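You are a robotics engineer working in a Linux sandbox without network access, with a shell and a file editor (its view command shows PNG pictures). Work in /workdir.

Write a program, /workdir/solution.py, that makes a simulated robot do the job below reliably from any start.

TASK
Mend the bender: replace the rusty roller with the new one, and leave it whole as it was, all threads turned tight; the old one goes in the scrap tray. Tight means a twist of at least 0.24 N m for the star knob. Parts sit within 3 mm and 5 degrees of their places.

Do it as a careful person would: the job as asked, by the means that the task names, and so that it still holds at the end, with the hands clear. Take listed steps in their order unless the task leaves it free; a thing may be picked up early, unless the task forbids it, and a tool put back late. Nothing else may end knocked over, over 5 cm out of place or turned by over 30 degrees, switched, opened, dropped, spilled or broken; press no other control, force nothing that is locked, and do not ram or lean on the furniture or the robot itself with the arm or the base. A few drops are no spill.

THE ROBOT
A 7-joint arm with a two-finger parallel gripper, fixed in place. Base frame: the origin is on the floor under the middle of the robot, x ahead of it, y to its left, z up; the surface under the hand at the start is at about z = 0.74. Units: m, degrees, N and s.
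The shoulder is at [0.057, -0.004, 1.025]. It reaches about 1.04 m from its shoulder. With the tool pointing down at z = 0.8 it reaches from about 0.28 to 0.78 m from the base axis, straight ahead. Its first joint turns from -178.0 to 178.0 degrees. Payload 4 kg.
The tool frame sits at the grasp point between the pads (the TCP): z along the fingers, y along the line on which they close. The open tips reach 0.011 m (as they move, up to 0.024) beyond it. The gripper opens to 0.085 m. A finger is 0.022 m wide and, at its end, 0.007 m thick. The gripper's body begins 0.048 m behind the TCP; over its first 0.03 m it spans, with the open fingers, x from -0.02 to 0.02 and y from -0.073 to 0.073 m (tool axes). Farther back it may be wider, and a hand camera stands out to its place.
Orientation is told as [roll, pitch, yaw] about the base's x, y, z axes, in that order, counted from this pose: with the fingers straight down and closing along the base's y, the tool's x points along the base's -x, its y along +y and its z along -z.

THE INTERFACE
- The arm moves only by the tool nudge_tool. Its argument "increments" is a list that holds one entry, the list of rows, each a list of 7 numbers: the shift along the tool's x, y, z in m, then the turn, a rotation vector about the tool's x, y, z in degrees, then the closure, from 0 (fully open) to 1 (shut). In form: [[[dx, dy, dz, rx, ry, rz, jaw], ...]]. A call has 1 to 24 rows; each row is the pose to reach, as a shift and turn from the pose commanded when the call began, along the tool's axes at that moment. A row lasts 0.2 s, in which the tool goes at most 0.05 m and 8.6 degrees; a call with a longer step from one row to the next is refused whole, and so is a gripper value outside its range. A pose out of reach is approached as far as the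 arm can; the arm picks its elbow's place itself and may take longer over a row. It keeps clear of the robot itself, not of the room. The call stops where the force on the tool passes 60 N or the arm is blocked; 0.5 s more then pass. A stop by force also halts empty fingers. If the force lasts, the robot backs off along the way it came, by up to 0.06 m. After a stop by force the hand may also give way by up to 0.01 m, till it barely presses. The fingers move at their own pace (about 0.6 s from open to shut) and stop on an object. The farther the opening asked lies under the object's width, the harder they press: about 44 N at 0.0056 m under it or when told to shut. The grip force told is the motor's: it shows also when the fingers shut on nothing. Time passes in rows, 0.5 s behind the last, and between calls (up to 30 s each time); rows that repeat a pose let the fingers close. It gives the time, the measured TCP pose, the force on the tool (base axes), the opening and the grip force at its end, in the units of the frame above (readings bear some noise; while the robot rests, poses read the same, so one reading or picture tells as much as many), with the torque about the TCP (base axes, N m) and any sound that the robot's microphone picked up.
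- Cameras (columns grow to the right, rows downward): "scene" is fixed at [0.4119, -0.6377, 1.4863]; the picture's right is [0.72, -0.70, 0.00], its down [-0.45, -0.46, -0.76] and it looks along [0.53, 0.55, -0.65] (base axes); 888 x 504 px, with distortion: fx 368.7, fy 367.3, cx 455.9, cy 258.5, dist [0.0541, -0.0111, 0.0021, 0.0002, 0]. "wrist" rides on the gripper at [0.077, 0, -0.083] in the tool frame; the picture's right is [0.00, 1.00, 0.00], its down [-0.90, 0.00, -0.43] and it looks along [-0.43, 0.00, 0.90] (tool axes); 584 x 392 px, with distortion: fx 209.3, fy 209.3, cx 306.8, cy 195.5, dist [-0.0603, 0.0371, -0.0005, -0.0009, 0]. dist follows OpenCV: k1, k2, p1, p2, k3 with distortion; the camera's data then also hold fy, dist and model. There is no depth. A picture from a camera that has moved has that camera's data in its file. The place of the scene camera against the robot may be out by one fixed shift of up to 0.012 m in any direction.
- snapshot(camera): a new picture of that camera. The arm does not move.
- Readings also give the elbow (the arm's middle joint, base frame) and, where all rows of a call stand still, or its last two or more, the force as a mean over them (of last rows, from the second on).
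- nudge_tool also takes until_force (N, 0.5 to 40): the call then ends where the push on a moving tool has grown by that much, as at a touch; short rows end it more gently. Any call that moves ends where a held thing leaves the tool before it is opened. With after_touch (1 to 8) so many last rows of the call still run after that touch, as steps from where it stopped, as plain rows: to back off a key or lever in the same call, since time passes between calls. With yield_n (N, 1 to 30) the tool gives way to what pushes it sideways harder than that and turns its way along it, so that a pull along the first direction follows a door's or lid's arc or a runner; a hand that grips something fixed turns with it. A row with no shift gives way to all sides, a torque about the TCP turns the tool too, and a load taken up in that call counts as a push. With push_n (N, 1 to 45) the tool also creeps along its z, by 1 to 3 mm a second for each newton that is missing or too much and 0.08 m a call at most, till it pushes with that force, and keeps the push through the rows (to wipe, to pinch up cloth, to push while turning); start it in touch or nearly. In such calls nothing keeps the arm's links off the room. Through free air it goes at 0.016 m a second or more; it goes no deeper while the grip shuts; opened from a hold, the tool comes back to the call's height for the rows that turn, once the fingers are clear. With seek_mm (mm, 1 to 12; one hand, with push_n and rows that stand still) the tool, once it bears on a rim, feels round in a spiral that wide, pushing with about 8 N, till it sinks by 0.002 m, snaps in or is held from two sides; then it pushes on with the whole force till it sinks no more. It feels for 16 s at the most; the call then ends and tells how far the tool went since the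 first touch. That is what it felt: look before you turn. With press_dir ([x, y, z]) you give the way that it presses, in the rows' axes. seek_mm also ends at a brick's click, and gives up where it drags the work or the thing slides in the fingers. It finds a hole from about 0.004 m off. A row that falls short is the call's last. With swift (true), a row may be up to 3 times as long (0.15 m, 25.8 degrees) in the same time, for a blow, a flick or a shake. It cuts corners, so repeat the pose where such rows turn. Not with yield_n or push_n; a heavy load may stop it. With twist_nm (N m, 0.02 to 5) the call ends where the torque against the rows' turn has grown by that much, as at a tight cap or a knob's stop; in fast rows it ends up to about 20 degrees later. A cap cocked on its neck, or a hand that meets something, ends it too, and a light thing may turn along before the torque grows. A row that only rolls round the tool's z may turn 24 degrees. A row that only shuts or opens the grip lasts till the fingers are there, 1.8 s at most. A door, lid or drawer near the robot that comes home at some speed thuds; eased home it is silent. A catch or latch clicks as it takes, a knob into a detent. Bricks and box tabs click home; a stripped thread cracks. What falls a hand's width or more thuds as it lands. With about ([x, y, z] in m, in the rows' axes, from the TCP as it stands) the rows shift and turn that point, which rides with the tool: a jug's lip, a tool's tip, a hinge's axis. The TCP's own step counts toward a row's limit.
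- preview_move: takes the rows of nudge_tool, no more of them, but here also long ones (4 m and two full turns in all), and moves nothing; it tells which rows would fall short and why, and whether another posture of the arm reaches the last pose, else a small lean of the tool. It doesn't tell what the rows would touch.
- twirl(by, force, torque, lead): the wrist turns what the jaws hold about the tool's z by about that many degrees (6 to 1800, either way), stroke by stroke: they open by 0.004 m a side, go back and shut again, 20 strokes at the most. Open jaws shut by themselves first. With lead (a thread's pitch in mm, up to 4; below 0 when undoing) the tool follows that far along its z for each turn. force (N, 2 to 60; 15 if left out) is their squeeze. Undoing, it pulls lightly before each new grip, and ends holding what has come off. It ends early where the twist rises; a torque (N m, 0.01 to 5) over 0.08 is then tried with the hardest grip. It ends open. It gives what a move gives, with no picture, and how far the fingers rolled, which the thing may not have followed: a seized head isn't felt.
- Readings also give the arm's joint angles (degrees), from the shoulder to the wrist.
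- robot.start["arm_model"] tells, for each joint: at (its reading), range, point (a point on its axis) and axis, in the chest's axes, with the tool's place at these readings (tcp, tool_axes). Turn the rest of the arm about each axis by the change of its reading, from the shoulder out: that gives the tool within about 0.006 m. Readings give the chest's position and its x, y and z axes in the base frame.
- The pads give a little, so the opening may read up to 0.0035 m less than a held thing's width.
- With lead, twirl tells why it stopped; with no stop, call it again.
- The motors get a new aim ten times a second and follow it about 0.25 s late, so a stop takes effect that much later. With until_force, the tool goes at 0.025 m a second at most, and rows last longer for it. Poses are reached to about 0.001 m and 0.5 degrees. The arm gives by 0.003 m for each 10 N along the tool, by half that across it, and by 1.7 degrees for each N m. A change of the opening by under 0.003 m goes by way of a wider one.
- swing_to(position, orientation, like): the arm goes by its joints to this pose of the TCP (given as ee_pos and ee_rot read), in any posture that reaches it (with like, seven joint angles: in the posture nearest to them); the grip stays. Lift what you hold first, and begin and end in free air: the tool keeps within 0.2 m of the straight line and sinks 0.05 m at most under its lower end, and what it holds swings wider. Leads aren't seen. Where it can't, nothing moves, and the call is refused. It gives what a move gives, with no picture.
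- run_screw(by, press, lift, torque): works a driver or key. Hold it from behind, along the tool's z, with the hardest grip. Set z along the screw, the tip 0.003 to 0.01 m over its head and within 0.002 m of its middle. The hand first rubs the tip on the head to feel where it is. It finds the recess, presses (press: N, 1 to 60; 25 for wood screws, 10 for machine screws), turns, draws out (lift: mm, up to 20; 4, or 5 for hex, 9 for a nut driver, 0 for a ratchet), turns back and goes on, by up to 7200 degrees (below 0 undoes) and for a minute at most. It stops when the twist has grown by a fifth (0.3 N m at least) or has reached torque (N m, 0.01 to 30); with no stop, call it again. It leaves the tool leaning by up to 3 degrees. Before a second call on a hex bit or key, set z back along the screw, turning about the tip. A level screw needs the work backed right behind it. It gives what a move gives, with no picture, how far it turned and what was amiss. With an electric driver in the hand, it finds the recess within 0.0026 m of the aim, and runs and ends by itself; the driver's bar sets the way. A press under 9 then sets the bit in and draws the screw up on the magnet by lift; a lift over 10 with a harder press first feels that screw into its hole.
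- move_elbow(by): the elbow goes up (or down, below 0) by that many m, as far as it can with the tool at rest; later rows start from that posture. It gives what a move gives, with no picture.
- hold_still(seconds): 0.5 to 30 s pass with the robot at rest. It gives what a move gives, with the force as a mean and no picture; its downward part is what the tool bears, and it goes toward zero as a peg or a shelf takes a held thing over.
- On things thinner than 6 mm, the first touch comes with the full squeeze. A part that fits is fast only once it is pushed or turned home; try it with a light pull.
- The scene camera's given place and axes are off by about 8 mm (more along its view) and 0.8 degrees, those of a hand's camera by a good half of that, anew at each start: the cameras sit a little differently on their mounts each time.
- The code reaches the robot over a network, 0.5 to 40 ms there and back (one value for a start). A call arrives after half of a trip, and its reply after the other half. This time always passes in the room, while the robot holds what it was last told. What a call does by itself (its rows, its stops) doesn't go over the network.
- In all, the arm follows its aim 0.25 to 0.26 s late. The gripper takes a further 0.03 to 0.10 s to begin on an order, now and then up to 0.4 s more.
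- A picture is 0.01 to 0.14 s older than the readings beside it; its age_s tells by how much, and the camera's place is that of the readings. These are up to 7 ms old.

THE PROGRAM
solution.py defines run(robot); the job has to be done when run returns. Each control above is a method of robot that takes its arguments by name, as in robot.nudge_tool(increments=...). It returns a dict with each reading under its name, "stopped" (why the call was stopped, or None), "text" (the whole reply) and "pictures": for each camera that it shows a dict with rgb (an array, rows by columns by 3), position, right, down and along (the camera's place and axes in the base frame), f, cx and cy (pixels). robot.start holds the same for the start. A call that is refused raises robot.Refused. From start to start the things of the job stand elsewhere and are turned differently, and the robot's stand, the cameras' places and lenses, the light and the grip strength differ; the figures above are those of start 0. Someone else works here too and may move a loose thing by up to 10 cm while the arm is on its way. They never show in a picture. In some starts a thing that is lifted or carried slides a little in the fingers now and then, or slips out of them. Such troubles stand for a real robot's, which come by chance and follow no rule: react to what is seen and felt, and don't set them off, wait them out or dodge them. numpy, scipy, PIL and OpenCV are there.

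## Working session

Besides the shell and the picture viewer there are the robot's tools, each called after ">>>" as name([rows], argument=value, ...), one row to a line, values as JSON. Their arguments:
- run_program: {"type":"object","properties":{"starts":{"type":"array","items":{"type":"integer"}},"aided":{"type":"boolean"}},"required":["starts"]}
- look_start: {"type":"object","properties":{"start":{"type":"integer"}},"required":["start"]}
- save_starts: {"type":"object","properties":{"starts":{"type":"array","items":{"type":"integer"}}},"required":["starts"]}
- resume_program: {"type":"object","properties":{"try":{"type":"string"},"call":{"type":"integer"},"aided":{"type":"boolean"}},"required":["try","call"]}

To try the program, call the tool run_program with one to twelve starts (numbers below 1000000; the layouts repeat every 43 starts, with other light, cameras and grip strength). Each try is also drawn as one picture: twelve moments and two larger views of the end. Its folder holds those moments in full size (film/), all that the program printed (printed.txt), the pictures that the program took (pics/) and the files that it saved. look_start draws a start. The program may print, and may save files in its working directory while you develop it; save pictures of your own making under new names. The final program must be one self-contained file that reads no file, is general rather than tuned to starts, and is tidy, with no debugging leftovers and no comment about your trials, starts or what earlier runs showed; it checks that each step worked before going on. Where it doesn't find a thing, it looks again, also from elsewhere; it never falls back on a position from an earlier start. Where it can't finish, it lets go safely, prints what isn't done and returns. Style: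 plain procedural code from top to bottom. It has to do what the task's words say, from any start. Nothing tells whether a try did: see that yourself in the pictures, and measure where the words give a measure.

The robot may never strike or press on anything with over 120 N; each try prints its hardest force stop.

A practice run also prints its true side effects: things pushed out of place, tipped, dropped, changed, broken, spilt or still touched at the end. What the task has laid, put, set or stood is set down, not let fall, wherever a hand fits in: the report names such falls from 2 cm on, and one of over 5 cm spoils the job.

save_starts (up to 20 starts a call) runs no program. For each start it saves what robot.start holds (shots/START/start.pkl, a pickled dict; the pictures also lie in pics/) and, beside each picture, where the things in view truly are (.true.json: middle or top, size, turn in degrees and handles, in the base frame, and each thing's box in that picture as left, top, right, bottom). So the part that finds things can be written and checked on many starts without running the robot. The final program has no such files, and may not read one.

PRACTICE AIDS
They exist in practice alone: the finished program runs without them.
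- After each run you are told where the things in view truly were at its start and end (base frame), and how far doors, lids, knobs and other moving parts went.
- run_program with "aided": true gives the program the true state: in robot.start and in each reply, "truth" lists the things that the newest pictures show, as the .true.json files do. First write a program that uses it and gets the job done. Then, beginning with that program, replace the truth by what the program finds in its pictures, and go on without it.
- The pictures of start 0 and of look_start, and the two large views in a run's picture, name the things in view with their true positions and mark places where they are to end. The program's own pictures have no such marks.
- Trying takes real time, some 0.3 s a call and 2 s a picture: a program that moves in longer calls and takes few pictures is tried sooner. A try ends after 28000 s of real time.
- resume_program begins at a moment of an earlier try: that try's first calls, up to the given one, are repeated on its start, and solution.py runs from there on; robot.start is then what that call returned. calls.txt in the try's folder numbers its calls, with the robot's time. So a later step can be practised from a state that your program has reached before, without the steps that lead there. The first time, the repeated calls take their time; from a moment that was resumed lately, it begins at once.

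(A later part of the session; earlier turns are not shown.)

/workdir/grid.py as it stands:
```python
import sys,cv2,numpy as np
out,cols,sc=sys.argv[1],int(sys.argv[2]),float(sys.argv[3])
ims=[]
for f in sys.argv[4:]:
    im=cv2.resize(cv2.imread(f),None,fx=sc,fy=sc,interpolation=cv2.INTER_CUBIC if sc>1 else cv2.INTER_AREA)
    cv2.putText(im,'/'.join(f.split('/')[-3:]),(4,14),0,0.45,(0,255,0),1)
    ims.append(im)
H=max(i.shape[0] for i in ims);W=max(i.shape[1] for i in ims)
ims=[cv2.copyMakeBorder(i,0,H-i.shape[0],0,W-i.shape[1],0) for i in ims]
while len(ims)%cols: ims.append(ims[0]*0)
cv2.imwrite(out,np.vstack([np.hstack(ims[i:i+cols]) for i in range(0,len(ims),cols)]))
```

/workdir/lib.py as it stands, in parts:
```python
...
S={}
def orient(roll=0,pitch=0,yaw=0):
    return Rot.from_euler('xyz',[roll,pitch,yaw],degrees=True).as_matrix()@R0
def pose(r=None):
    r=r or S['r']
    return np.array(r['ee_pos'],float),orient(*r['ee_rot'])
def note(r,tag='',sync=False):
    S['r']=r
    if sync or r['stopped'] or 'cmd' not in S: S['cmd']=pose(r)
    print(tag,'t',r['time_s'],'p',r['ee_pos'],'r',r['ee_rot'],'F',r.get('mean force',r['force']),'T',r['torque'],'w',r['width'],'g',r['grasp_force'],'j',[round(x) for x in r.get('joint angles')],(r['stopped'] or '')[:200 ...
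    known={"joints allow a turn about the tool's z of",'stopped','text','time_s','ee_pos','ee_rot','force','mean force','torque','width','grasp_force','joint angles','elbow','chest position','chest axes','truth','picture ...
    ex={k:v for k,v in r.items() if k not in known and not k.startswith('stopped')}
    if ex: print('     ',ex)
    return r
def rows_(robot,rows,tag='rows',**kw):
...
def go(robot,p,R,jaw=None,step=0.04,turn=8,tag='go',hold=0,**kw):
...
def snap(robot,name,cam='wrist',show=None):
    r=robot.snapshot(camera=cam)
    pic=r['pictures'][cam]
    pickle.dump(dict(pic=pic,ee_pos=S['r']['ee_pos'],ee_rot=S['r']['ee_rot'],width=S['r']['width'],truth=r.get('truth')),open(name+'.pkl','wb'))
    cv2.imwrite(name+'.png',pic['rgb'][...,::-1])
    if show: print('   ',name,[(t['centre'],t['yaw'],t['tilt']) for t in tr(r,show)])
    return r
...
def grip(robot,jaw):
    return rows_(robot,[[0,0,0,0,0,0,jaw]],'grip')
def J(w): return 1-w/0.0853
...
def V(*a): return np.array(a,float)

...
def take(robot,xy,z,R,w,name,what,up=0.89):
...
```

```bash
cd /workdir; d=$(ls -d runs/* | tail -1); echo $d; cat $d/printed.txt | cut -c1-200 | head -60
```

```text
runs/010_start1
 t 374.5 p [0.5186, 0.1593, 0.8891] r [-0.1, 0.3, -89.9] F [-0.02, -0.08, -0.09] T [-0.03, 0.0, 0.01] w 0.0553 g 0.0 j [10, 34, -14, 92, 9, 56, 63]  
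go t 376.6 p [0.6372, -0.0094, 0.8921] r [0.0, -0.2, -90.0] F [0.29, -0.47, 0.03] T [0.01, -0.01, -0.03] w 0.0419 g 0.0 j [-7, 44, -13, 70, 10, 66, 84]  
    bar_over [([0.638, 0.025, 0.811], -90.0, 0)]
go t 379.0 p [0.6384, -0.0075, 0.8328] r [0.0, -0.3, -90.0] F [-0.25, -0.1, -0.33] T [-0.01, 0.01, 0.01] w 0.0419 g 0.0 j [-7, 49, -12, 74, 11, 59, 83]  
    bar_around [([0.638, 0.025, 0.811], -90.0, 0)]
grip t 380.5 p [0.6382, -0.0075, 0.833] r [0.0, -0.3, -90.0] F [-0.69, -0.07, 0.25] T [0.0, 0.04, 0.01] w 0.0302 g 45.0 j [-7, 49, -12, 74, 11, 59, 83]  
    bar_grip [([0.638, 0.025, 0.811], -90.0, 0)]
lift t 383.6 p [0.6375, -0.0082, 0.891] r [-0.2, -0.1, -90.0] F [-0.1, -0.2, -3.0] T [-0.07, 0.0, -0.02] w 0.0302 g 45.0 j [-8, 45, -13, 70, 10, 67, 84]  
weigh t 384.9 p [0.6376, -0.0083, 0.8909] r [-0.2, -0.1, -90.0] F [-0.18, -0.07, -2.98] T [-0.09, 0.01, 0.01] w 0.0302 g 45.0 j [-8, 45, -13, 70, 10, 67, 84]  
    bar_up [([0.637, 0.024, 0.866], -90.0, 4)]
go t 386.2 p [0.5285, -0.0012, 0.8928] r [-0.2, -0.1, -90.0] F [0.0, 0.0, -2.3] T [-0.09, -0.01, 0.01] w 0.0302 g 45.1 j [-9, 32, -13, 95, 8, 55, 83]  
go t 388.0 p [0.5303, -0.0002, 0.7744] r [-0.2, -0.1, -90.0] F [0.22, -0.1, -3.25] T [-0.11, -0.01, 0.04] w 0.0302 g 45.1 j [-7, 43, -10, 101, 12, 38, 80]  
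    bar_held [([0.53, 0.032, 0.749], -90.0, 3)]
touch t 389.3 p [0.5307, -0.0001, 0.7733] r [-0.2, 0.2, -89.9] F [-0.9, 0.4, -2.8] T [-0.02, -0.01, 0.03] w 0.0302 g 44.4 j [-7, 43, -11, 101, 12, 37, 80] stopped in row 4: TOUCH 
grip t 390.2 p [0.5308, -0.0, 0.7736] r [0.0, -0.2, -89.9] F [0.09, 0.12, -0.37] T [-0.02, 0.01, 0.03] w 0.0506 g 0.1 j [-7, 43, -10, 101, 12, 37, 80]  
go t 391.0 p [0.5311, -0.0007, 0.8057] r [0.1, -0.2, -90.0] F [0.1, -0.9, 0.9] T [0.02, 0.02, -0.01] w 0.0506 g 0.0 j [-8, 40, -11, 100, 11, 42, 80]  
    bar_above [([0.531, 0.032, 0.744], -90.0, 0)]
go t 392.2 p [0.5324, 0.0008, 0.89] r [0.1, -0.2, -89.9] F [-1.0, 0.3, -0.5] T [-0.01, 0.01, 0.01] w 0.0506 g 0.0 j [-9, 32, -14, 94, 9, 54, 82]  
go t 393.7 p [0.6388, -0.0333, 0.8903] r [0.0, -0.2, -89.9] F [0.58, -0.18, 0.24] T [0.0, 0.04, 0.0] w 0.0464 g 0.1 j [-10, 45, -13, 70, 10, 66, 87]  
    col_over [([0.638, 0.083, 0.799], -90.0, 0), ([0.638, -0.033, 0.799], -90.0, 0)]
go t 396.6 p [0.6375, -0.0328, 0.8192] r [0.1, -0.2, -89.9] F [0.09, 0.08, 0.04] T [0.01, -0.01, -0.03] w 0.0464 g 0.0 j [-10, 50, -12, 74, 11, 57, 86]  
    col_around [([0.638, 0.083, 0.799], -90.0, 0), ([0.638, -0.033, 0.799], -90.0, 0)]
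grip t 398.1 p [0.6375, -0.0329, 0.8194] r [0.2, -0.2, -89.9] F [0.58, 0.49, 1.09] T [0.03, -0.01, 0.02] w 0.03 g 45.3 j [-10, 50, -12, 75, 11, 57, 86]  
    col_grip [([0.638, 0.083, 0.799], -90.0, 0), ([0.638, -0.033, 0.799], -90.0, 0)]
lift t 401.7 p [0.6383, -0.0327, 0.8911] r [0.2, -0.2, -89.9] F [-0.4, 0.9, -0.2] T [-0.01, -0.01, 0.0] w 0.03 g 44.9 j [-10, 45, -13, 70, 10, 66, 86]  
weigh t 403.0 p [0.6382, -0.0328, 0.8907] r [0.1, -0.2, -89.9] F [0.12, 0.11, -0.56] T [0.01, 0.0, 0.01] w 0.03 g 44.9 j [-10, 45, -13, 70, 10, 66, 86]  
    col_up [([0.638, 0.083, 0.799], -90.0, 0), ([0.638, -0.033, 0.87], -90.0, 0)]
go t 404.8 p [0.4514, -0.0794, 0.8909] r [0.2, -0.2, -89.9] F [0.1, -0.3, -0.4] T [0.01, 0.03, 0.05] w 0.03 g 45.3 j [-22, 24, -14, 109, 8, 48, 94]  
go t 406.5 p [0.4499, -0.0814, 0.7748] r [0.0, -0.2, -90.0] F [-0.14, -0.33, -1.43] T [0.0, -0.01, 0.0] w 0.03 g 44.8 j [-19, 37, -10, 115, 13, 29, 89]  
    col_held [([0.45, -0.081, 0.754], -90.0, 0)]
touch t 408.4 p [0.45, -0.0805, 0.7675] r [-0.1, -0.2, -90.0] F [0.3, -0.2, 1.0] T [-0.02, 0.0, -0.02] w 0.03 g 45.0 j [-19, 38, -10, 115, 14, 27, 89] stopped in row 6: TOUCH 
grip t 409.3 p [0.45, -0.0805, 0.7675] r [-0.1, -0.2, -90.0] F [-0.14, -0.07, 0.16] T [0.03, 0.0, -0.01] w 0.05 g 0.0 j [-19, 38, -10, 115, 14, 27, 89]  
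go t 410.1 p [0.4508, -0.0778, 0.8077] r [0.1, -0.2, -90.0] F [0.5, 0.8, -0.3] T [-0.01, -0.04, 0.04] w 0.05 g 0.0 j [-20, 33, -12, 114, 12, 34, 90]  
    col_above [([0.45, -0.081, 0.747], -90.0, 0)]
go t 411.4 p [0.4503, -0.0792, 0.8896] r [0.0, -0.2, -90.0] F [0.6, 0.8, -0.3] T [-0.02, -0.02, 0.0] w 0.05 g 0.1 j [-23, 24, -15, 109, 9, 48, 93]  
go t 413.3 p [0.6401, -0.0329, 0.8893] r [0.0, -0.2, -90.0] F [1.02, 0.21, -0.09] T [0.04, 0.0, 0.0] w 0.0677 g 0.1 j [-10, 45, -14, 69, 11, 67, 86]  
    rus_over [([0.638, -0.033, 0.776], -90.0, 0)]
go t 416.8 p [0.6383, -0.0333, 0.7868] r [0.0, -0.2, -90.0] F [0.02, 0.05, -0.12] T [-0.03, 0.01, -0.01] w 0.0677 g 0.1 j [-10, 52, -13, 76, 13, 54, 84]  
    rus_around [([0.638, -0.033, 0.776], -90.0, 0)]
grip t 418.3 p [0.6381, -0.0333, 0.787] r [-0.1, -0.2, -90.0] F [0.2, 0.14, -0.07] T [0.01, 0.06, 0.0] w 0.052 g 44.8 j [-10, 52, -13, 75, 13, 54, 84]  
    rus_grip [([0.638, -0.033, 0.776], -90.0, 0)]
up t 419.5 p [0.6376, -0.0333, 0.7882] r [-0.2, -0.2, -90.0] F [0.77, 0.38, -4.83] T [-0.01, -0.01, -0.01] w 0.052 g 44.7 j [-10, 52, -13, 75, 13, 54, 84]  
up t 420.6 p [0.6383, -0.0331, 0.792] r [-0.1, -0.2, -90.0] F [-0.45, 0.04, -4.62] T [0.04, 0.0, -0.01] w 0.052 g 44.6 j [-10, 52, -13, 75, 13, 54, 84]  
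up t 421.8 p [0.638, -0.0331, 0.7968] r [-0.1, -0.3, -90.0] F [0.35, -1.68, -4.6] T [-0.01, 0.0, -0.02] w 0.052 g 44.5 j [-10, 52, -13, 75, 13, 55, 84]  
    rus_2 [([0.638, -0.033, 0.786], -90.0, 0)]
up t 422.9 p [0.6381, -0.033, 0.798] r [-0.1, -0.2, -90.0] F [0.25, -1.25, -4.96] T [-0.04, 0.01, 0.01] w 0.052 g 44.9 j [-10, 52, -13, 75, 13, 55, 84]  
up t 424.1 p [0.6378, -0.033, 0.8015] r [-0.1, -0.2, -90.0] F [-0.14, -0.55, -4.42] T [-0.03, -0.03, 0.0] w 0.052 g 44.3 j [-10, 51, -13, 75, 13, 55, 84]  
up t 425.2 p [0.6383, -0.0336, 0.8048] r [-0.1, -0.2, -90.0] F [-0.12, 0.45, -4.85] T [-0.02, 0.03, -0.05] w 0.052 g 44.2 j [-10, 51, -13, 75, 12, 56, 85]  
    rus_5 [([0.638, -0.033, 0.794], -90.0, 0)]
up t 426.5 p [0.6384, -0.0336, 0.8072] r [-0.1, -0.2, -90.0] F [0.07, 0.18, -4.46] T [0.0, -0.02, -0.02] w 0.052 g 44.4 j [-10, 51, -13, 75, 12, 56, 85]  
up t 427.6 p [0.6386, -0.0333, 0.8103] r [-0.2, -0.2, -90.0] F [-1.24, 0.13, -4.25] T [-0.01, -0.04, -0.02] w 0.052 g 44.6 j [-10, 51, -13, 74, 12, 57, 85]  
up t 428.7 p [0.6384, -0.0331, 0.8132] r [-0.1, -0.2, -90.0] F [-0.76, 0.18, -4.31] T [-0.02, -0.02, 0.0] w 0.052 g 44.6 j [-10, 50, -13, 74, 12, 57, 85]  
    rus_8 [([0.638, -0.033, 0.802], -90.0, 0)]
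up t 429.9 p [0.6378, -0.033, 0.8162] r [0.0, -0.2, -90.0] F [1.18, -0.88, -4.44] T [-0.02, -0.01, 0.0] w 0.052 g 44.5 j [-10, 50, -13, 74, 12, 57, 85]  
up t 431.1 p [0.6375, -0.0332, 0.819] r [-0.1, -0.2, -90.0] F [0.34, -0.36, -4.77] T [-0.04, -0.01, -0.02] w 0.052 g 45.2 j [-10, 50, -13, 74, 12, 58, 85]  
up t 432.2 p [0.6377, -0.033, 0.8225] r [-0.1, -0.2, -90.0] F [0.2, -0.5, -4.75] T [0.02, -0.02, 0.06] w 0.052 g 44.3 j [-10, 50, -13, 74, 12, 58, 85]  
    rus_11 [([0.638, -0.033, 0.812], -90.0, 0)]
go t 435.6 p [0.6388, -0.0324, 0.8894] r [-0.1, -0.2, -90.0] F [0.3, -0.7, -3.7] T [0.0, 0.01, -0.01] w 0.052 g 45.2 j [-10, 45, -14, 69, 11, 67, 86]  
go t 437.7 p [0.6448, -0.3063, 0.89] r [-0.2, -0.3, -90.0] F [0.5, -0.1, -5.3] T [0.03, 0.0, 0.01] w 0.052 g 44.9 j [-32, 57, -13, 44, 11, 80, 113]  
go t 439.5 p [0.6474, -0.3051, 0.7816] r [-0.1, -0.2, -90.0] F [0.4, 0.27, -4.97] T [0.02, 0.05, 0.0] w 0.052 g 44.3 j [-32, 64, -12, 51, 12, 67, 112]  
```

```bash
cd /workdir; d=runs/010_start1; python3 grid.py v/g.png 3 1.1 $d/{bar_over,bar_grip,bar_up,bar_above,col_over,col_up,col_above,rus_above,post_over,post_side,new_over,new_over2}.png; tail -22 $d/calls.txt
```

```text
158 439.5 s snapshot
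159 441.9 s nudge_tool
160 442.8 s nudge_tool
161 443.8 s nudge_tool
162 443.8 s snapshot
163 444.8 s nudge_tool
164 447.1 s nudge_tool
165 447.1 s snapshot
166 448.5 s nudge_tool
167 448.6 s snapshot
168 449.3 s nudge_tool
169 451.3 s nudge_tool
170 451.3 s snapshot
171 454.9 s nudge_tool
172 454.9 s snapshot
173 456.4 s nudge_tool
174 456.4 s snapshot
175 461.8 s nudge_tool
176 463.1 s nudge_tool
177 463.2 s snapshot
178 465.3 s nudge_tool
179 465.4 s snapshot
```

View /workdir/v/g.png

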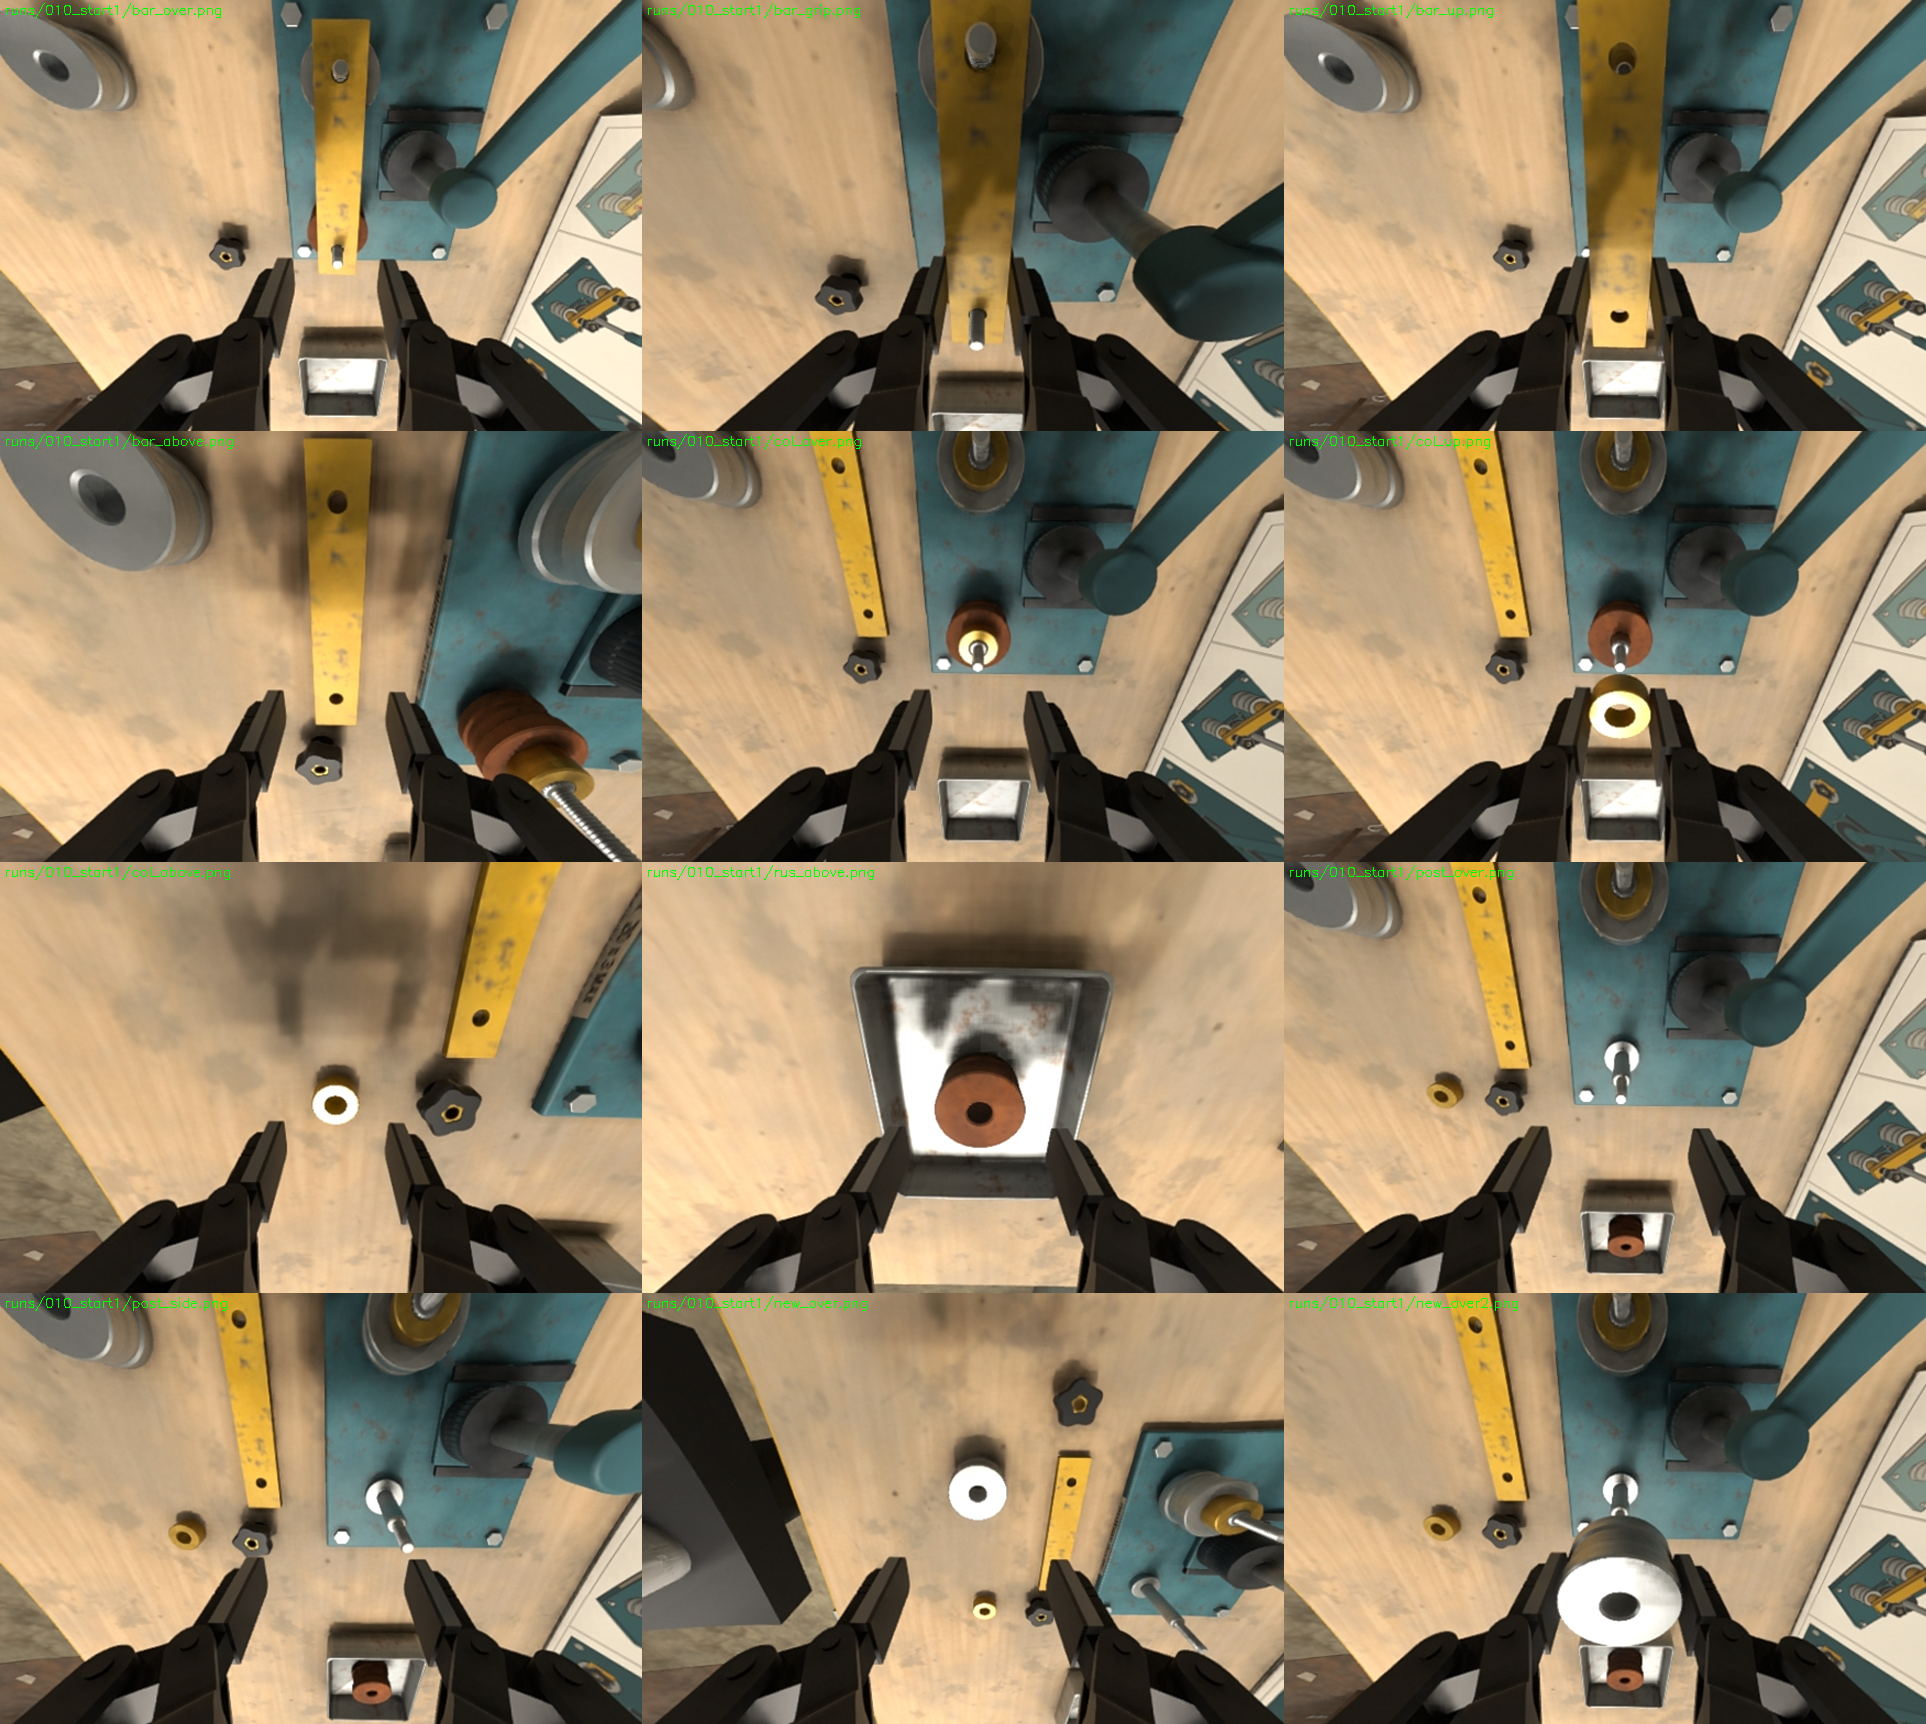

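```bash
cd /workdir; cat lib.py > solution.py; cat >> solution.py <<'E'
def run(robot):
    S['jaw']=1
    note(robot.hold_still(seconds=0.5))
    B=V(0.638,0.083,0);A=V(0.638,-0.033,0)
    R=orient(0,0,-90)
    go(robot,A+[0.007,0,0.880],R,hold=2)
    go(robot,A+[0.007,0,0.85],R,step=0.003,until_force=8,tag='rim')
    go(robot,A+[0.007,0,0.880],R)
    for i,off in enumerate([0.003,0.002,0.001]):
        print('OFFSET',off)
        go(robot,A+[off,0,0.875],R,hold=2,step=0.01)
        go(robot,A+[off,0,0.785],R,step=0.004,until_force=8,tag='down')
        snap(robot,f'r{i}',show='roller')
        if i==0:
            r=rows_(robot,[[0]*6+[1]]*3,'seek',push_n=10,seek_mm=4); print(r['text'])
            snap(robot,f'r{i}s',show='roller')
            go(robot,A+[0,0,0.875],R,step=0.005)
        elif i<2: go(robot,A+[off,0,0.875],R,step=0.005)
    if pose()[0][2]>0.795:
        r=rows_(robot,[[0]*6+[1]]*3,'seek',push_n=10,seek_mm=4); print(r['text'])
    grip(robot,J(0.068))
    go(robot,A+[0,0,0.89],R,step=0.02)
    snap(robot,'rol_on',show='roller')
    take(robot,(0.45,-0.081),0.766,R,0.05,'col','brass collar')
    for i,off in enumerate([0.002,0.001]):
        print('OFFSET',off)
        go(robot,A+[off,0,0.875],R,hold=2,step=0.03)
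        go(robot,A+[off,0,0.812],R,step=0.004,until_force=8,tag='down')
        snap(robot,f'c{i}',show='brass collar')
        if i<1: go(robot,A+[off,0,0.875],R,step=0.005)
    if pose()[0][2]>0.822:
        r=rows_(robot,[[0]*6+[1]]*3,'seek',push_n=10,seek_mm=4); print(r['text'])
    grip(robot,J(0.046))
    go(robot,A+[0,0,0.89],R,step=0.02)
    snap(robot,'col_on',show='brass collar')
    take(robot,(0.531,0.0),0.7645,R,0.044,'bar','bridge bar')
    for i,off in enumerate([(0.003,0),(0.0015,0),(0,0.0015),(0,0)]):
        print('OFFSET',off)
        p=V(0.638+off[0],-0.007+off[1],0)
        go(robot,p+[0,0,0.872],R,hold=2,step=0.03)
        go(robot,p+[0,0,0.826],R,step=0.003,until_force=6,tag='down')
        snap(robot,f'b{i}',show='bridge bar')
        if i<3: go(robot,p+[0,0,0.872],R,step=0.005)
E
```

```text
(no output)
```

>>> resume_program(try="runs/010_start1", call=179, aided=true)

```text
start 1: the program ran to its end; ended at 596 s after 67 calls; force stops 0; side effects: rr bridge is still touched; picture: runs/011_start1/film.png
truly, at the start (base frame, m): roller middle [0.638, 0.083, 0.776], turned -90.0 degrees; brass collar middle [0.638, 0.083, 0.799], turned -90.0 degrees; roller middle [0.44, 0.086, 0.756], turned 116.0 degrees; brass collar middle [0.638, -0.033, 0.799], turned -90.0 degrees; bridge bar middle [0.638, 0.025, 0.811], turned -90.0 degrees; star knob middle [0.638, 0.083, 0.827], turned -90.0 degrees; star knob middle [0.638, -0.033, 0.827], turned -90.0 degrees; rusty roller middle [0.638, -0.033, 0.776], turned -90.0 degrees; scrap tray top [0.648, -0.305, 0.744], turned -90.0 degrees; bender crank middle [0.719, 0.054, 0.823], turned to 0.0 degrees (shut 0.0, open 360.0)
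truly, at the end (base frame, m): roller middle [0.638, 0.083, 0.776], turned -90.0 degrees; roller middle [0.638, -0.033, 0.776], turned 115.0 degrees; brass collar middle [0.638, -0.033, 0.799], turned -90.0 degrees; bridge bar middle [0.639, 0.025, 0.813], turned -90.0 degrees; star knob middle [0.519, 0.16, 0.752], turned -102.0 degrees; star knob middle [0.52, -0.08, 0.752], turned -90.0 degrees; rusty roller middle [0.647, -0.305, 0.76], turned -90.0 degrees; scrap tray top [0.648, -0.305, 0.744], turned -90.0 degrees; bender crank middle [0.719, 0.054, 0.823], turned to 0.0 degrees (shut 0.0, open 360.0); scrap tray middle [0.648, -0.305, 0.757], turned -90.0 degrees; bender leaflet middle [0.97, -0.144, 0.873], turned -88.0 degrees
truly, parts that move: bender crank turns from 0 (shut) to 360 (open) degrees: 0 at the start, 0 to 0 on the way, 0 at the end
14] r [0.1, -0.1, -90.1] F [0.7, -0.3, -4.3] T [-0.11, -0.01, -0.01] w 0.0299 g 44.8 j [-12, 33, -19, 95, 13, 53, 79]  
lift t 573.9 p [0.5315, -0.0005, 0.8894] r [0.1, -0.2, -90.1] F [0.7, -0.5, -3.6] T [-0.09, 0.0, 0.04] w 0.0299 g 44.0 j [-12, 33, -19, 95, 12, 55, 79]  
weigh t 575.2 p [0.5315, -0.0006, 0.8892] r [0.1, -0.2, -90.1] F [-0.03, 0.19, -2.96] T [-0.07, 0.0, -0.01] w 0.0299 g 45.5 j [-12, 33, -19, 95, 13, 55, 79]  
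    bar_up [([0.532, 0.032, 0.866], -90.0, 4)]
OFFSET (0.003, 0)
go t 577.0 p [0.6413, -0.0074, 0.871] r [0.1, -0.2, -90.1] F [0.4, 0.23, -2.91] T [-0.07, -0.01, 0.0] w 0.0299 g 44.6 j [-9, 47, -17, 71, 14, 64, 81]  
down t 578.8 p [0.6416, -0.0076, 0.8629] r [0.1, 0.4, -89.9] F [-0.4, 0.0, -2.4] T [0.02, 0.02, -0.04] w 0.0299 g 44.4 j [-10, 47, -17, 71, 14, 63, 82] stopped in row 6: TOUCH 
    b0 [([0.641, 0.025, 0.84], -90.0, 3)]
go t 579.8 p [0.6413, -0.0068, 0.8725] r [-0.1, 0.0, -90.0] F [0.0, 0.2, -3.6] T [-0.06, 0.0, 0.01] w 0.0299 g 44.7 j [-9, 47, -17, 70, 14, 65, 81]  
OFFSET (0.0015, 0)
go t 580.9 p [0.6399, -0.0073, 0.8724] r [-0.1, 0.0, -90.0] F [0.2, 0.19, -2.95] T [-0.13, 0.02, 0.0] w 0.0299 g 45.0 j [-10, 47, -17, 71, 14, 65, 81]  
down t 583.1 p [0.6392, -0.0064, 0.8561] r [-0.4, 0.0, -89.9] F [-3.3, 1.2, -1.0] T [-0.07, 0.09, 0.12] w 0.0299 g 44.7 j [-9, 48, -17, 72, 14, 63, 81] stopped in row 8: TOUCH 
    b1 [([0.639, 0.026, 0.833], -90.0, 3)]
go t 584.5 p [0.6393, -0.0073, 0.8717] r [-0.1, 0.0, -90.0] F [-0.7, -0.5, -2.5] T [-0.08, 0.0, 0.0] w 0.0299 g 45.0 j [-10, 47, -17, 71, 14, 65, 81]  
OFFSET (0, 0.0015)
go t 585.7 p [0.638, -0.0055, 0.8714] r [-0.1, 0.0, -90.0] F [-0.28, -0.08, -2.87] T [-0.08, 0.0, -0.02] w 0.0299 g 44.9 j [-10, 46, -17, 71, 14, 64, 81]  
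down t 589.1 p [0.6381, -0.0064, 0.8373] r [-0.2, 0.2, -90.0] F [0.1, -1.2, -2.5] T [0.01, 0.03, 0.01] w 0.0299 g 44.9 j [-10, 49, -17, 73, 14, 60, 81] stopped in row 14: TOUCH 
    b2 [([0.638, 0.026, 0.814], -90.0, 3)]
go t 591.1 p [0.6382, -0.0053, 0.8712] r [-0.1, 0.0, -90.0] F [0.1, -0.4, -2.9] T [-0.09, -0.03, 0.04] w 0.0299 g 45.0 j [-10, 47, -18, 71, 14, 64, 81]  
OFFSET (0, 0)
go t 592.3 p [0.6378, -0.0064, 0.8714] r [-0.1, 0.0, -90.0] F [-0.46, 0.12, -3.02] T [-0.1, 0.0, 0.0] w 0.0299 g 45.0 j [-10, 46, -18, 71, 14, 64, 81]  
down t 595.9 p [0.6389, -0.0075, 0.8353] r [0.1, 0.4, -89.8] F [-0.5, 0.3, -2.7] T [-0.04, 0.0, 0.01] w 0.0299 g 44.5 j [-10, 49, -17, 74, 15, 60, 81] stopped in row 15: TOUCH 
    b3 [([0.639, 0.025, 0.813], -90.0, 2)]
```

```bash
cd /workdir; d=$(ls -d runs/* | tail -1); echo $d; cat $d/printed.txt | grep -v -E '^(chest|elbow|joint|ee_|time_s|force|torque|width|grasp|mean)' | cut -c1-260 | head -64
```

```text
runs/011_start1
 t 469.5 p [0.6387, -0.0337, 0.8814] r [-0.1, -0.1, -90.0] F [-0.02, -0.08, -4.69] T [-0.03, 0.0, 0.01] w 0.0517 g 44.2 j [-11, 46, -14, 70, 11, 66, 86]  
go t 470.7 p [0.6455, -0.0328, 0.88] r [-0.1, -0.1, -90.0] F [-0.05, -0.39, -4.15] T [0.01, 0.06, -0.05] w 0.0517 g 44.3 j [-10, 47, -14, 68, 11, 66, 86]  
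rim t 473.5 p [0.6446, -0.032, 0.859] r [-0.2, -0.1, -90.0] F [-0.1, -0.6, -2.4] T [0.0, 0.03, 0.02] w 0.0517 g 44.2 j [-10, 48, -14, 70, 12, 64, 85] stopped in row 11: TOUCH 
go t 474.4 p [0.645, -0.0318, 0.8793] r [0.1, -0.2, -90.0] F [-0.8, -0.3, -4.8] T [0.0, 0.02, 0.01] w 0.0517 g 44.4 j [-10, 46, -14, 69, 12, 66, 86]  
OFFSET 0.003
go t 475.5 p [0.6415, -0.032, 0.8752] r [0.1, -0.2, -90.0] F [-0.04, -0.23, -4.9] T [0.0, 0.01, 0.0] w 0.0517 g 44.8 j [-10, 46, -14, 70, 12, 65, 85]  
down t 478.7 p [0.6406, -0.0326, 0.8331] r [0.0, -0.1, -90.0] F [-0.3, 0.6, -2.1] T [0.0, 0.03, -0.01] w 0.0517 g 44.4 j [-10, 49, -14, 73, 12, 59, 85] stopped in row 13: TOUCH 
    r0 [([0.638, 0.083, 0.776], -90.0, 0), ([0.641, -0.033, 0.823], 116.0, 0)]
seek t 485.1 p [0.6385, -0.0323, 0.7862] r [0.0, -0.3, -90.1] F [-1.01, 0.04, -0.1] T [0.0, 0.01, 0.02] w 0.0517 g 44.4 j [-10, 52, -13, 75, 13, 54, 84] stopped in row 3: it sank and bears again, or is held from two sides; the commanded pose is now the measure
      {'the tool went since the first touch': [-0.0022, 0.0004, -0.0468]}
the tool went since the first touch: [-0.0022, 0.0004, -0.0468]
stopped in row 3: it sank and bears again, or is held from two sides; the commanded pose is now the measured one
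    r0s [([0.638, 0.083, 0.776], -90.0, 0), ([0.638, -0.033, 0.776], 116.0, 0)]
go t 489.4 p [0.6383, -0.0323, 0.8754] r [0.0, -0.3, -90.1] F [-0.1, -0.7, -5.0] T [-0.01, -0.01, 0.0] w 0.0517 g 44.1 j [-11, 46, -15, 71, 12, 65, 85]  
OFFSET 0.002
go t 490.5 p [0.6404, -0.0327, 0.8745] r [0.0, -0.3, -90.1] F [-0.12, -0.1, -4.38] T [0.0, 0.0, 0.01] w 0.0517 g 44.2 j [-11, 46, -15, 70, 12, 65, 85]  
down t 493.7 p [0.6416, -0.0331, 0.8331] r [-0.1, -0.3, -90.1] F [-0.8, 0.2, -2.8] T [0.01, 0.0, -0.02] w 0.0517 g 44.4 j [-10, 49, -14, 73, 13, 60, 84] stopped in row 14: TOUCH 
    r1 [([0.638, 0.083, 0.776], -90.0, 0), ([0.641, -0.034, 0.823], 116.0, 0)]
go t 496.1 p [0.641, -0.0323, 0.8755] r [0.0, -0.3, -90.1] F [0.8, 0.6, -5.0] T [0.03, -0.01, 0.0] w 0.0517 g 44.3 j [-11, 46, -15, 70, 12, 65, 85]  
OFFSET 0.001
go t 497.3 p [0.6393, -0.0325, 0.8754] r [0.0, -0.3, -90.1] F [0.37, -0.06, -4.79] T [0.01, -0.02, 0.0] w 0.0517 g 45.3 j [-11, 46, -15, 70, 12, 65, 85]  
down t 500.6 p [0.6384, -0.0324, 0.8302] r [-0.1, -0.3, -90.1] F [-0.5, -0.1, -5.3] T [0.02, 0.03, 0.01] w 0.0517 g 44.4 j [-11, 49, -14, 74, 13, 59, 84] stopped in row 14: TOUCH 
    r2 [([0.638, 0.083, 0.776], -90.0, 0), ([0.638, -0.033, 0.82], 116.0, 0)]
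seek t 520.8 p [0.6383, -0.0318, 0.7864] r [-0.7, -0.7, -90.8] F [-0.29, -0.09, 2.18] T [-0.18, -0.25, 0.03] w 0.0517 g 44.1 j [-10, 53, -14, 74, 14, 55, 82]  
      {'the tool went since the first touch': [0.0, 0.001, 0.0001]}
the tool went since the first touch: [0.0, 0.001, 0.0001]
grip t 522.6 p [0.6382, -0.0318, 0.7866] r [-0.7, -0.7, -90.8] F [0.04, 0.08, -0.32] T [0.01, -0.01, -0.03] w 0.0685 g 0.0 j [-10, 53, -14, 74, 14, 55, 82]  
go t 524.3 p [0.641, -0.024, 0.8867] r [-0.4, 0.9, -89.2] F [0.8, -0.4, -0.5] T [0.01, 0.02, 0.03] w 0.0681 g 0.1 j [-11, 46, -17, 69, 12, 67, 86]  
    rol_on [([0.638, 0.083, 0.776], -90.0, 0), ([0.638, -0.033, 0.776], 115.0, 0)]
go t 526.3 p [0.4531, -0.073, 0.8861] r [-0.3, 0.8, -89.2] F [-0.73, -0.1, -0.02] T [0.03, 0.03, 0.04] w 0.05 g 0.0 j [-26, 26, -20, 108, 10, 48, 92]  
    col_over [([0.638, 0.083, 0.799], -90.0, 0), ([0.451, -0.08, 0.747], -90.0, 0)]
go t 530.1 p [0.4535, -0.0719, 0.7631] r [-0.3, 0.8, -89.2] F [-0.3, -0.08, -0.17] T [-0.01, 0.01, 0.01] w 0.05 g 0.1 j [-21, 40, -14, 114, 17, 28, 86]  
    col_around [([0.451, -0.08, 0.747], -90.0, 0)]
grip t 531.3 p [0.4539, -0.0719, 0.7636] r [-0.3, 0.8, -89.2] F [0.31, 0.04, 0.25] T [-0.04, 0.01, 0.0] w 0.0299 g 44.8 j [-21, 40, -14, 114, 17, 28, 86]  
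    col_grip [([0.454, -0.08, 0.747], -90.0, 0)]
lift t 536.8 p [0.4538, -0.0739, 0.882] r [-0.2, 0.8, -89.2] F [-1.1, -0.1, -0.5] T [-0.01, 0.01, 0.02] w 0.0299 g 44.7 j [-26, 26, -20, 108, 11, 48, 91]  
lift t 537.5 p [0.4538, -0.0737, 0.8867] r [-0.2, 0.8, -89.1] F [0.3, 0.3, -0.8] T [0.01, 0.01, -0.03] w 0.0299 g 45.1 j [-26, 26, -20, 108, 11, 48, 91]  
weigh t 538.8 p [0.4537, -0.0737, 0.8865] r [-0.3, 0.8, -89.1] F [-0.01, 0.04, -0.58] T [-0.01, -0.01, 0.02] w 0.0299 g 45.4 j [-26, 26, -20, 108, 11, 48, 91]  
    col_up [([0.638, 0.083, 0.799], -90.0, 0), ([0.454, -0.082, 0.87], -90.0, 0)]
OFFSET 0.002
go t 541.2 p [0.6424, -0.0235, 0.8707] r [-0.3, 0.8, -89.2] F [0.76, 0.03, -0.28] T [0.04, -0.01, -0.02] w 0.0299 g 44.5 j [-11, 47, -16, 70, 12, 65, 85]  
down t 544.4 p [0.6412, -0.0234, 0.8308] r [-0.4, 0.7, -89.2] F [-3.8, -0.5, 2.4] T [-0.01, 0.05, 0.01] w 0.0299 g 44.9 j [-11, 50, -16, 72, 13, 60, 84] stopped in row 13: TOUCH 
    c0 [([0.638, 0.083, 0.799], -90.0, 0), ([0.641, -0.031, 0.814], -90.0, 0)]
go t 547.0 p [0.6424, -0.0233, 0.8743] r [-0.3, 0.8, -89.2] F [-0.1, 0.4, -1.3] T [0.0, 0.01, 0.0] w 0.0299 g 44.4 j [-11, 47, -17, 69, 12, 66, 85]  
OFFSET 0.001
go t 548.1 p [0.6414, -0.0236, 0.8743] r [-0.2, 0.8, -89.1] F [0.26, -0.01, -0.71] T [0.05, 0.02, -0.03] w 0.0299 g 45.2 j [-11, 47, -17, 70, 12, 66, 85]  
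down t 551.4 p [0.6408, -0.0224, 0.8306] r [-0.3, 0.8, -89.1] F [-0.7, -0.1, 0.5] T [-0.03, 0.02, 0.0] w 0.0299 g 44.6 j [-11, 50, -16, 73, 13, 60, 84] stopped in row 14: TOUCH 
    c1 [([0.638, 0.083, 0.799], -90.0, 0), ([0.641, -0.03, 0.814], -90.0, 0)]
seek t 558.1 p [0.638, -0.0244, 0.8155] r [-0.1, 0.1, -89.1] F [-2.44, -0.26, 6.07] T [-0.02, -0.01, -0.01] w 0.0299 g 44.6 j [-11, 50, -16, 74, 14, 57, 84] stopped in row 3: it sank and bears again, or is held from two sides; the commanded pose is now the mea
      {'the tool went since the first touch': [-0.0028, -0.0019, -0.015]}
the tool went since the first touch: [-0.0028, -0.0019, -0.015]
stopped in row 3: it sank and bears again, or is held from two sides; the commanded pose is now the measured one
grip t 559.3 p [0.638, -0.0243, 0.8155] r [-0.1, 0.1, -89.1] F [-0.07, -0.69, 0.15] T [0.0, 0.01, 0.01] w 0.0459 g 0.1 j [-11, 50, -16, 74, 14, 57, 84]  
go t 560.6 p [0.6385, -0.0323, 0.8888] r [0.2, 0.0, -90.1] F [0.4, -0.3, -0.8] T [0.05, 0.0, -0.02] w 0.0459 g 0.0 j [-12, 45, -17, 70, 13, 66, 85]  
    col_on [([0.638, 0.083, 0.799], -90.0, 0), ([0.638, -0.033, 0.799], -90.0, 0)]
go t 562.2 p [0.5302, -0.0019, 0.8895] r [0.1, 0.0, -90.1] F [-0.77, 0.21, -0.1] T [-0.03, -0.02, 0.01] w 0.0438 g 0.1 j [-12, 32, -18, 95, 12, 54, 80]  
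    bar_over [([0.531, 0.032, 0.744], -90.0, 0)]
go t 566.0 p [0.5305, -0.0001, 0.7644] r [0.1, 0.0, -90.1] F [0.29, -0.4, -0.44] T [0.01, -0.02, 0.02] w 0.0438 g 0.1 j [-9, 45, -14, 101, 17, 36, 75]  
    bar_around [([0.531, 0.032, 0.744], -90.0, 0)]
grip t 567.5 p [0.5305, 0.0002, 0.7645] r [0.1, 0.0, -90.1] F [0.24, 0.16, 0.4] T [-0.43, -0.05, 0.01] w 0.0299 g 44.7 j [-9, 45, -14, 101, 17, 36, 75]  
    bar_grip [([0.531, 0.032, 0.744], -90.0, 0)]
lift t 573.0 p [0.5312, 0.0001, 0.8814] r [0.1, -0.1, -90.1] F [0.7, -0.3, -4.3] T [-0.11, -0.01, -0.01] w 0.0299 g 44.8 j [-12, 33, -19, 95, 13, 53, 79]  
lift t 573.9 p [0.5315, -0.0005, 0.8894] r [0.1, -0.2, -90.1] F [0.7, -0.5, -3.6] T [-0.09, 0.0, 0.04] w 0.0299 g 44.0 j [-12, 33, -19, 95, 12, 55, 79]  
weigh t 575.2 p [0.5315, -0.0006, 0.8892] r [0.1, -0.2, -90.1] F [-0.03, 0.19, -2.96] T [-0.07, 0.0, -0.01] w 0.0299 g 45.5 j [-12, 33, -19, 95, 13, 55, 79]  
```

```bash
cd /workdir; tail -2 runs/011_start1/calls.txt; cat lib.py > solution.py; cat >> solution.py <<'E'
def run(robot):
    S['jaw']=1
    note(robot.hold_still(seconds=0.5))
    B=V(0.638,0.083,0);A=V(0.638,-0.033,0)
    R=orient(0,0,-90)
    grip(robot,J(0.042))
    go(robot,V(0.638,-0.007,0.89),R,step=0.02)
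    snap(robot,'bar_on',show='bridge bar')
    take(robot,(0.52,-0.08),0.768,R,0.05,'k1','star knob')
    for i,off in enumerate([(0,0.003),(0,0.002),(0,0.001),(0.002,0),(-0.002,0),(0,0)]):
        print('OFFSET',off)
        p=A+[*off,0]
        go(robot,p+[0,0,0.865],R,hold=2,step=0.03)
        go(robot,p+[0,0,0.84],R,step=0.002,until_force=5,tag='down')
        snap(robot,f'k{i}',show='star knob')
        if i<5: go(robot,p+[0,0,0.865],R,step=0.005)
    if pose()[0][2]>0.855:
        r=rows_(robot,[[0]*6+[1]]*3,'seek',push_n=8,seek_mm=3)
    op=J(0.046)
    rows_(robot,[[0,0,0.001,0,0,0,1]]*3,'press')
    for i in range(14):
        r=rows_(robot,[[0,0,0,0,0,24*k,1] for k in range(1,10)],'stroke',twist_nm=0.15)
        if i%3==0 or r['stopped']: snap(robot,f'k1_{i}',show='star knob')
        if r['stopped']: break
        rows_(robot,[[0,0,0,0,0,0,op]]+[[0,0,0,0,0,-24*k,op] for k in range(1,10)]+[[0,0,0.00075,0,0,-216,op],[0,0,0.00075,0,0,-216,1]],'back')
    for i in range(8):
        r=rows_(robot,[[0,0,0,0,0,3,1]]*3,'tight')
        if abs(r['torque'][2])>0.5: break
    snap(robot,'k1_tight',show='star knob')
E
```

```text
245 595.9 s nudge_tool
246 595.9 s snapshot
```

>>> resume_program(try="runs/011_start1", call=246, aided=true)

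```text
start 1: the program ran to its end; ended at 673 s after 53 calls; force stops 0; side effects: ring roller is still touched; picture: runs/012_start1/film.png
truly, at the start (base frame, m): roller middle [0.638, 0.083, 0.776], turned -90.0 degrees; brass collar middle [0.638, 0.083, 0.799], turned -90.0 degrees; roller middle [0.44, 0.086, 0.756], turned 116.0 degrees; brass collar middle [0.638, -0.033, 0.799], turned -90.0 degrees; bridge bar middle [0.638, 0.025, 0.811], turned -90.0 degrees; star knob middle [0.638, 0.083, 0.827], turned -90.0 degrees; star knob middle [0.638, -0.033, 0.827], turned -90.0 degrees; rusty roller middle [0.638, -0.033, 0.776], turned -90.0 degrees; scrap tray top [0.648, -0.305, 0.744], turned -90.0 degrees; bender crank middle [0.719, 0.054, 0.823], turned to 0.0 degrees (shut 0.0, open 360.0)
truly, at the end (base frame, m): roller middle [0.638, 0.083, 0.776], turned -90.0 degrees; brass collar middle [0.638, 0.083, 0.799], turned -90.0 degrees; roller middle [0.638, -0.033, 0.776], turned 115.0 degrees; brass collar middle [0.638, -0.033, 0.799], turned -90.0 degrees; bridge bar middle [0.511, 0.013, 0.744], turned -76.0 degrees; star knob middle [0.519, 0.16, 0.752], turned -102.0 degrees; star knob middle [0.412, -0.133, 0.752], turned -56.0 degrees; rusty roller middle [0.647, -0.305, 0.76], turned -90.0 degrees; scrap tray top [0.648, -0.305, 0.744], turned -90.0 degrees; bender crank middle [0.719, 0.054, 0.823], turned to 0.0 degrees (shut 0.0, open 360.0); scrap tray middle [0.648, -0.305, 0.757], turned -90.0 degrees; bender leaflet middle [0.97, -0.144, 0.873], turned -88.0 degrees
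truly, parts that move: bender crank turns from 0 (shut) to 360 (open) degrees: 0 at the start, 0 to 0 on the way, 0 at the end
2], -102.0, 0), ([0.412, -0.133, 0.752], -56.0, 0)]
seek t 652.2 p [0.6378, -0.0324, 0.8564] r [0.7, 0.0, -90.0] F [1.76, 1.22, 7.92] T [0.06, -0.04, -0.01] w 0.0 g 33.5 j [-13, 47, -18, 73, 15, 61, 83]  
      {'the tool went since the first touch': [0.0001, -0.0002, 0.0]}
press t 653.4 p [0.6377, -0.0324, 0.8564] r [0.9, 0.1, -90.0] F [2.82, 1.98, 8.81] T [0.03, -0.07, 0.04] w 0.0 g 33.6 j [-13, 47, -18, 73, 15, 61, 83]  
stroke t 657.2 p [0.6366, -0.0335, 0.8568] r [-0.3, -0.4, 54.1] F [0.9, 1.8, 10.4] T [0.04, -0.05, 0.03] w 0.0 g 33.7 j [26, 59, 66, 75, -53, 78, -88]  
    k1_0 [([0.519, 0.16, 0.752], -102.0, 0), ([0.412, -0.133, 0.752], -56.0, 0)]
back t 662.6 p [0.6377, -0.0343, 0.8494] r [0.6, 0.0, -90.1] F [6.3, -0.6, -0.4] T [-0.05, -0.25, 0.04] w 0.0077 g 45.0 j [-32, 65, -69, 72, 60, 79, 57]  
stroke t 663.4 p [0.6377, -0.0341, 0.8494] r [0.5, -0.1, -91.8] F [-0.3, 0.6, 0.1] T [0.01, -0.18, -0.21] w 0.0077 g 44.9 j [-31, 64, -68, 72, 59, 79, 55] stopped in row 1: the torque grew by the amount asked; the commanded pose is now the measured one 
    k1_1 [([0.519, 0.16, 0.752], -102.0, 0), ([0.412, -0.133, 0.752], -56.0, 0)]
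tight t 664.6 p [0.6377, -0.0341, 0.8494] r [0.4, -0.1, -94.0] F [-0.22, -0.01, 0.41] T [-0.07, -0.06, 0.28] w 0.0077 g 44.5 j [-31, 64, -68, 72, 58, 79, 53]  
tight t 665.7 p [0.6377, -0.0339, 0.8494] r [0.3, -0.2, -97.0] F [0.44, 0.2, -0.16] T [-0.09, -0.02, 0.2] w 0.0077 g 44.9 j [-31, 64, -67, 72, 58, 79, 51]  
tight t 666.9 p [0.6376, -0.0339, 0.8494] r [0.4, -0.1, -100.1] F [0.35, 0.32, 0.62] T [0.01, -0.18, 0.12] w 0.0077 g 45.2 j [-31, 64, -67, 72, 58, 78, 48]  
tight t 668.0 p [0.6376, -0.0338, 0.8494] r [0.4, -0.1, -103.1] F [2.51, 0.62, -0.05] T [-0.02, 0.22, 0.18] w 0.0074 g 44.6 j [-31, 63, -66, 72, 57, 78, 45]  
tight t 669.2 p [0.6379, -0.0338, 0.8493] r [0.5, -0.1, -105.8] F [2.97, 0.75, 0.33] T [0.02, 0.18, 0.3] w 0.0074 g 44.7 j [-31, 63, -65, 72, 56, 77, 42]  
tight t 670.3 p [0.6379, -0.0336, 0.8493] r [0.4, -0.2, -109.0] F [1.23, 0.26, 0.18] T [0.01, 0.05, 0.35] w 0.0078 g 44.8 j [-30, 63, -65, 72, 56, 77, 39]  
tight t 671.4 p [0.6379, -0.0335, 0.8493] r [0.5, -0.1, -111.8] F [0.76, 0.03, 0.11] T [-0.06, -0.08, 0.31] w 0.0078 g 44.6 j [-30, 62, -64, 72, 55, 77, 37]  
tight t 672.6 p [0.6378, -0.0335, 0.8493] r [0.8, 0.2, -114.9] F [3.16, 0.74, 0.01] T [-0.12, 0.18, 0.06] w 0.0078 g 45.0 j [-31, 62, -65, 73, 56, 76, 33]  
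    k1_tight [([0.519, 0.16, 0.752], -102.0, 0), ([0.412, -0.133, 0.752], -56.0, 0)]
```

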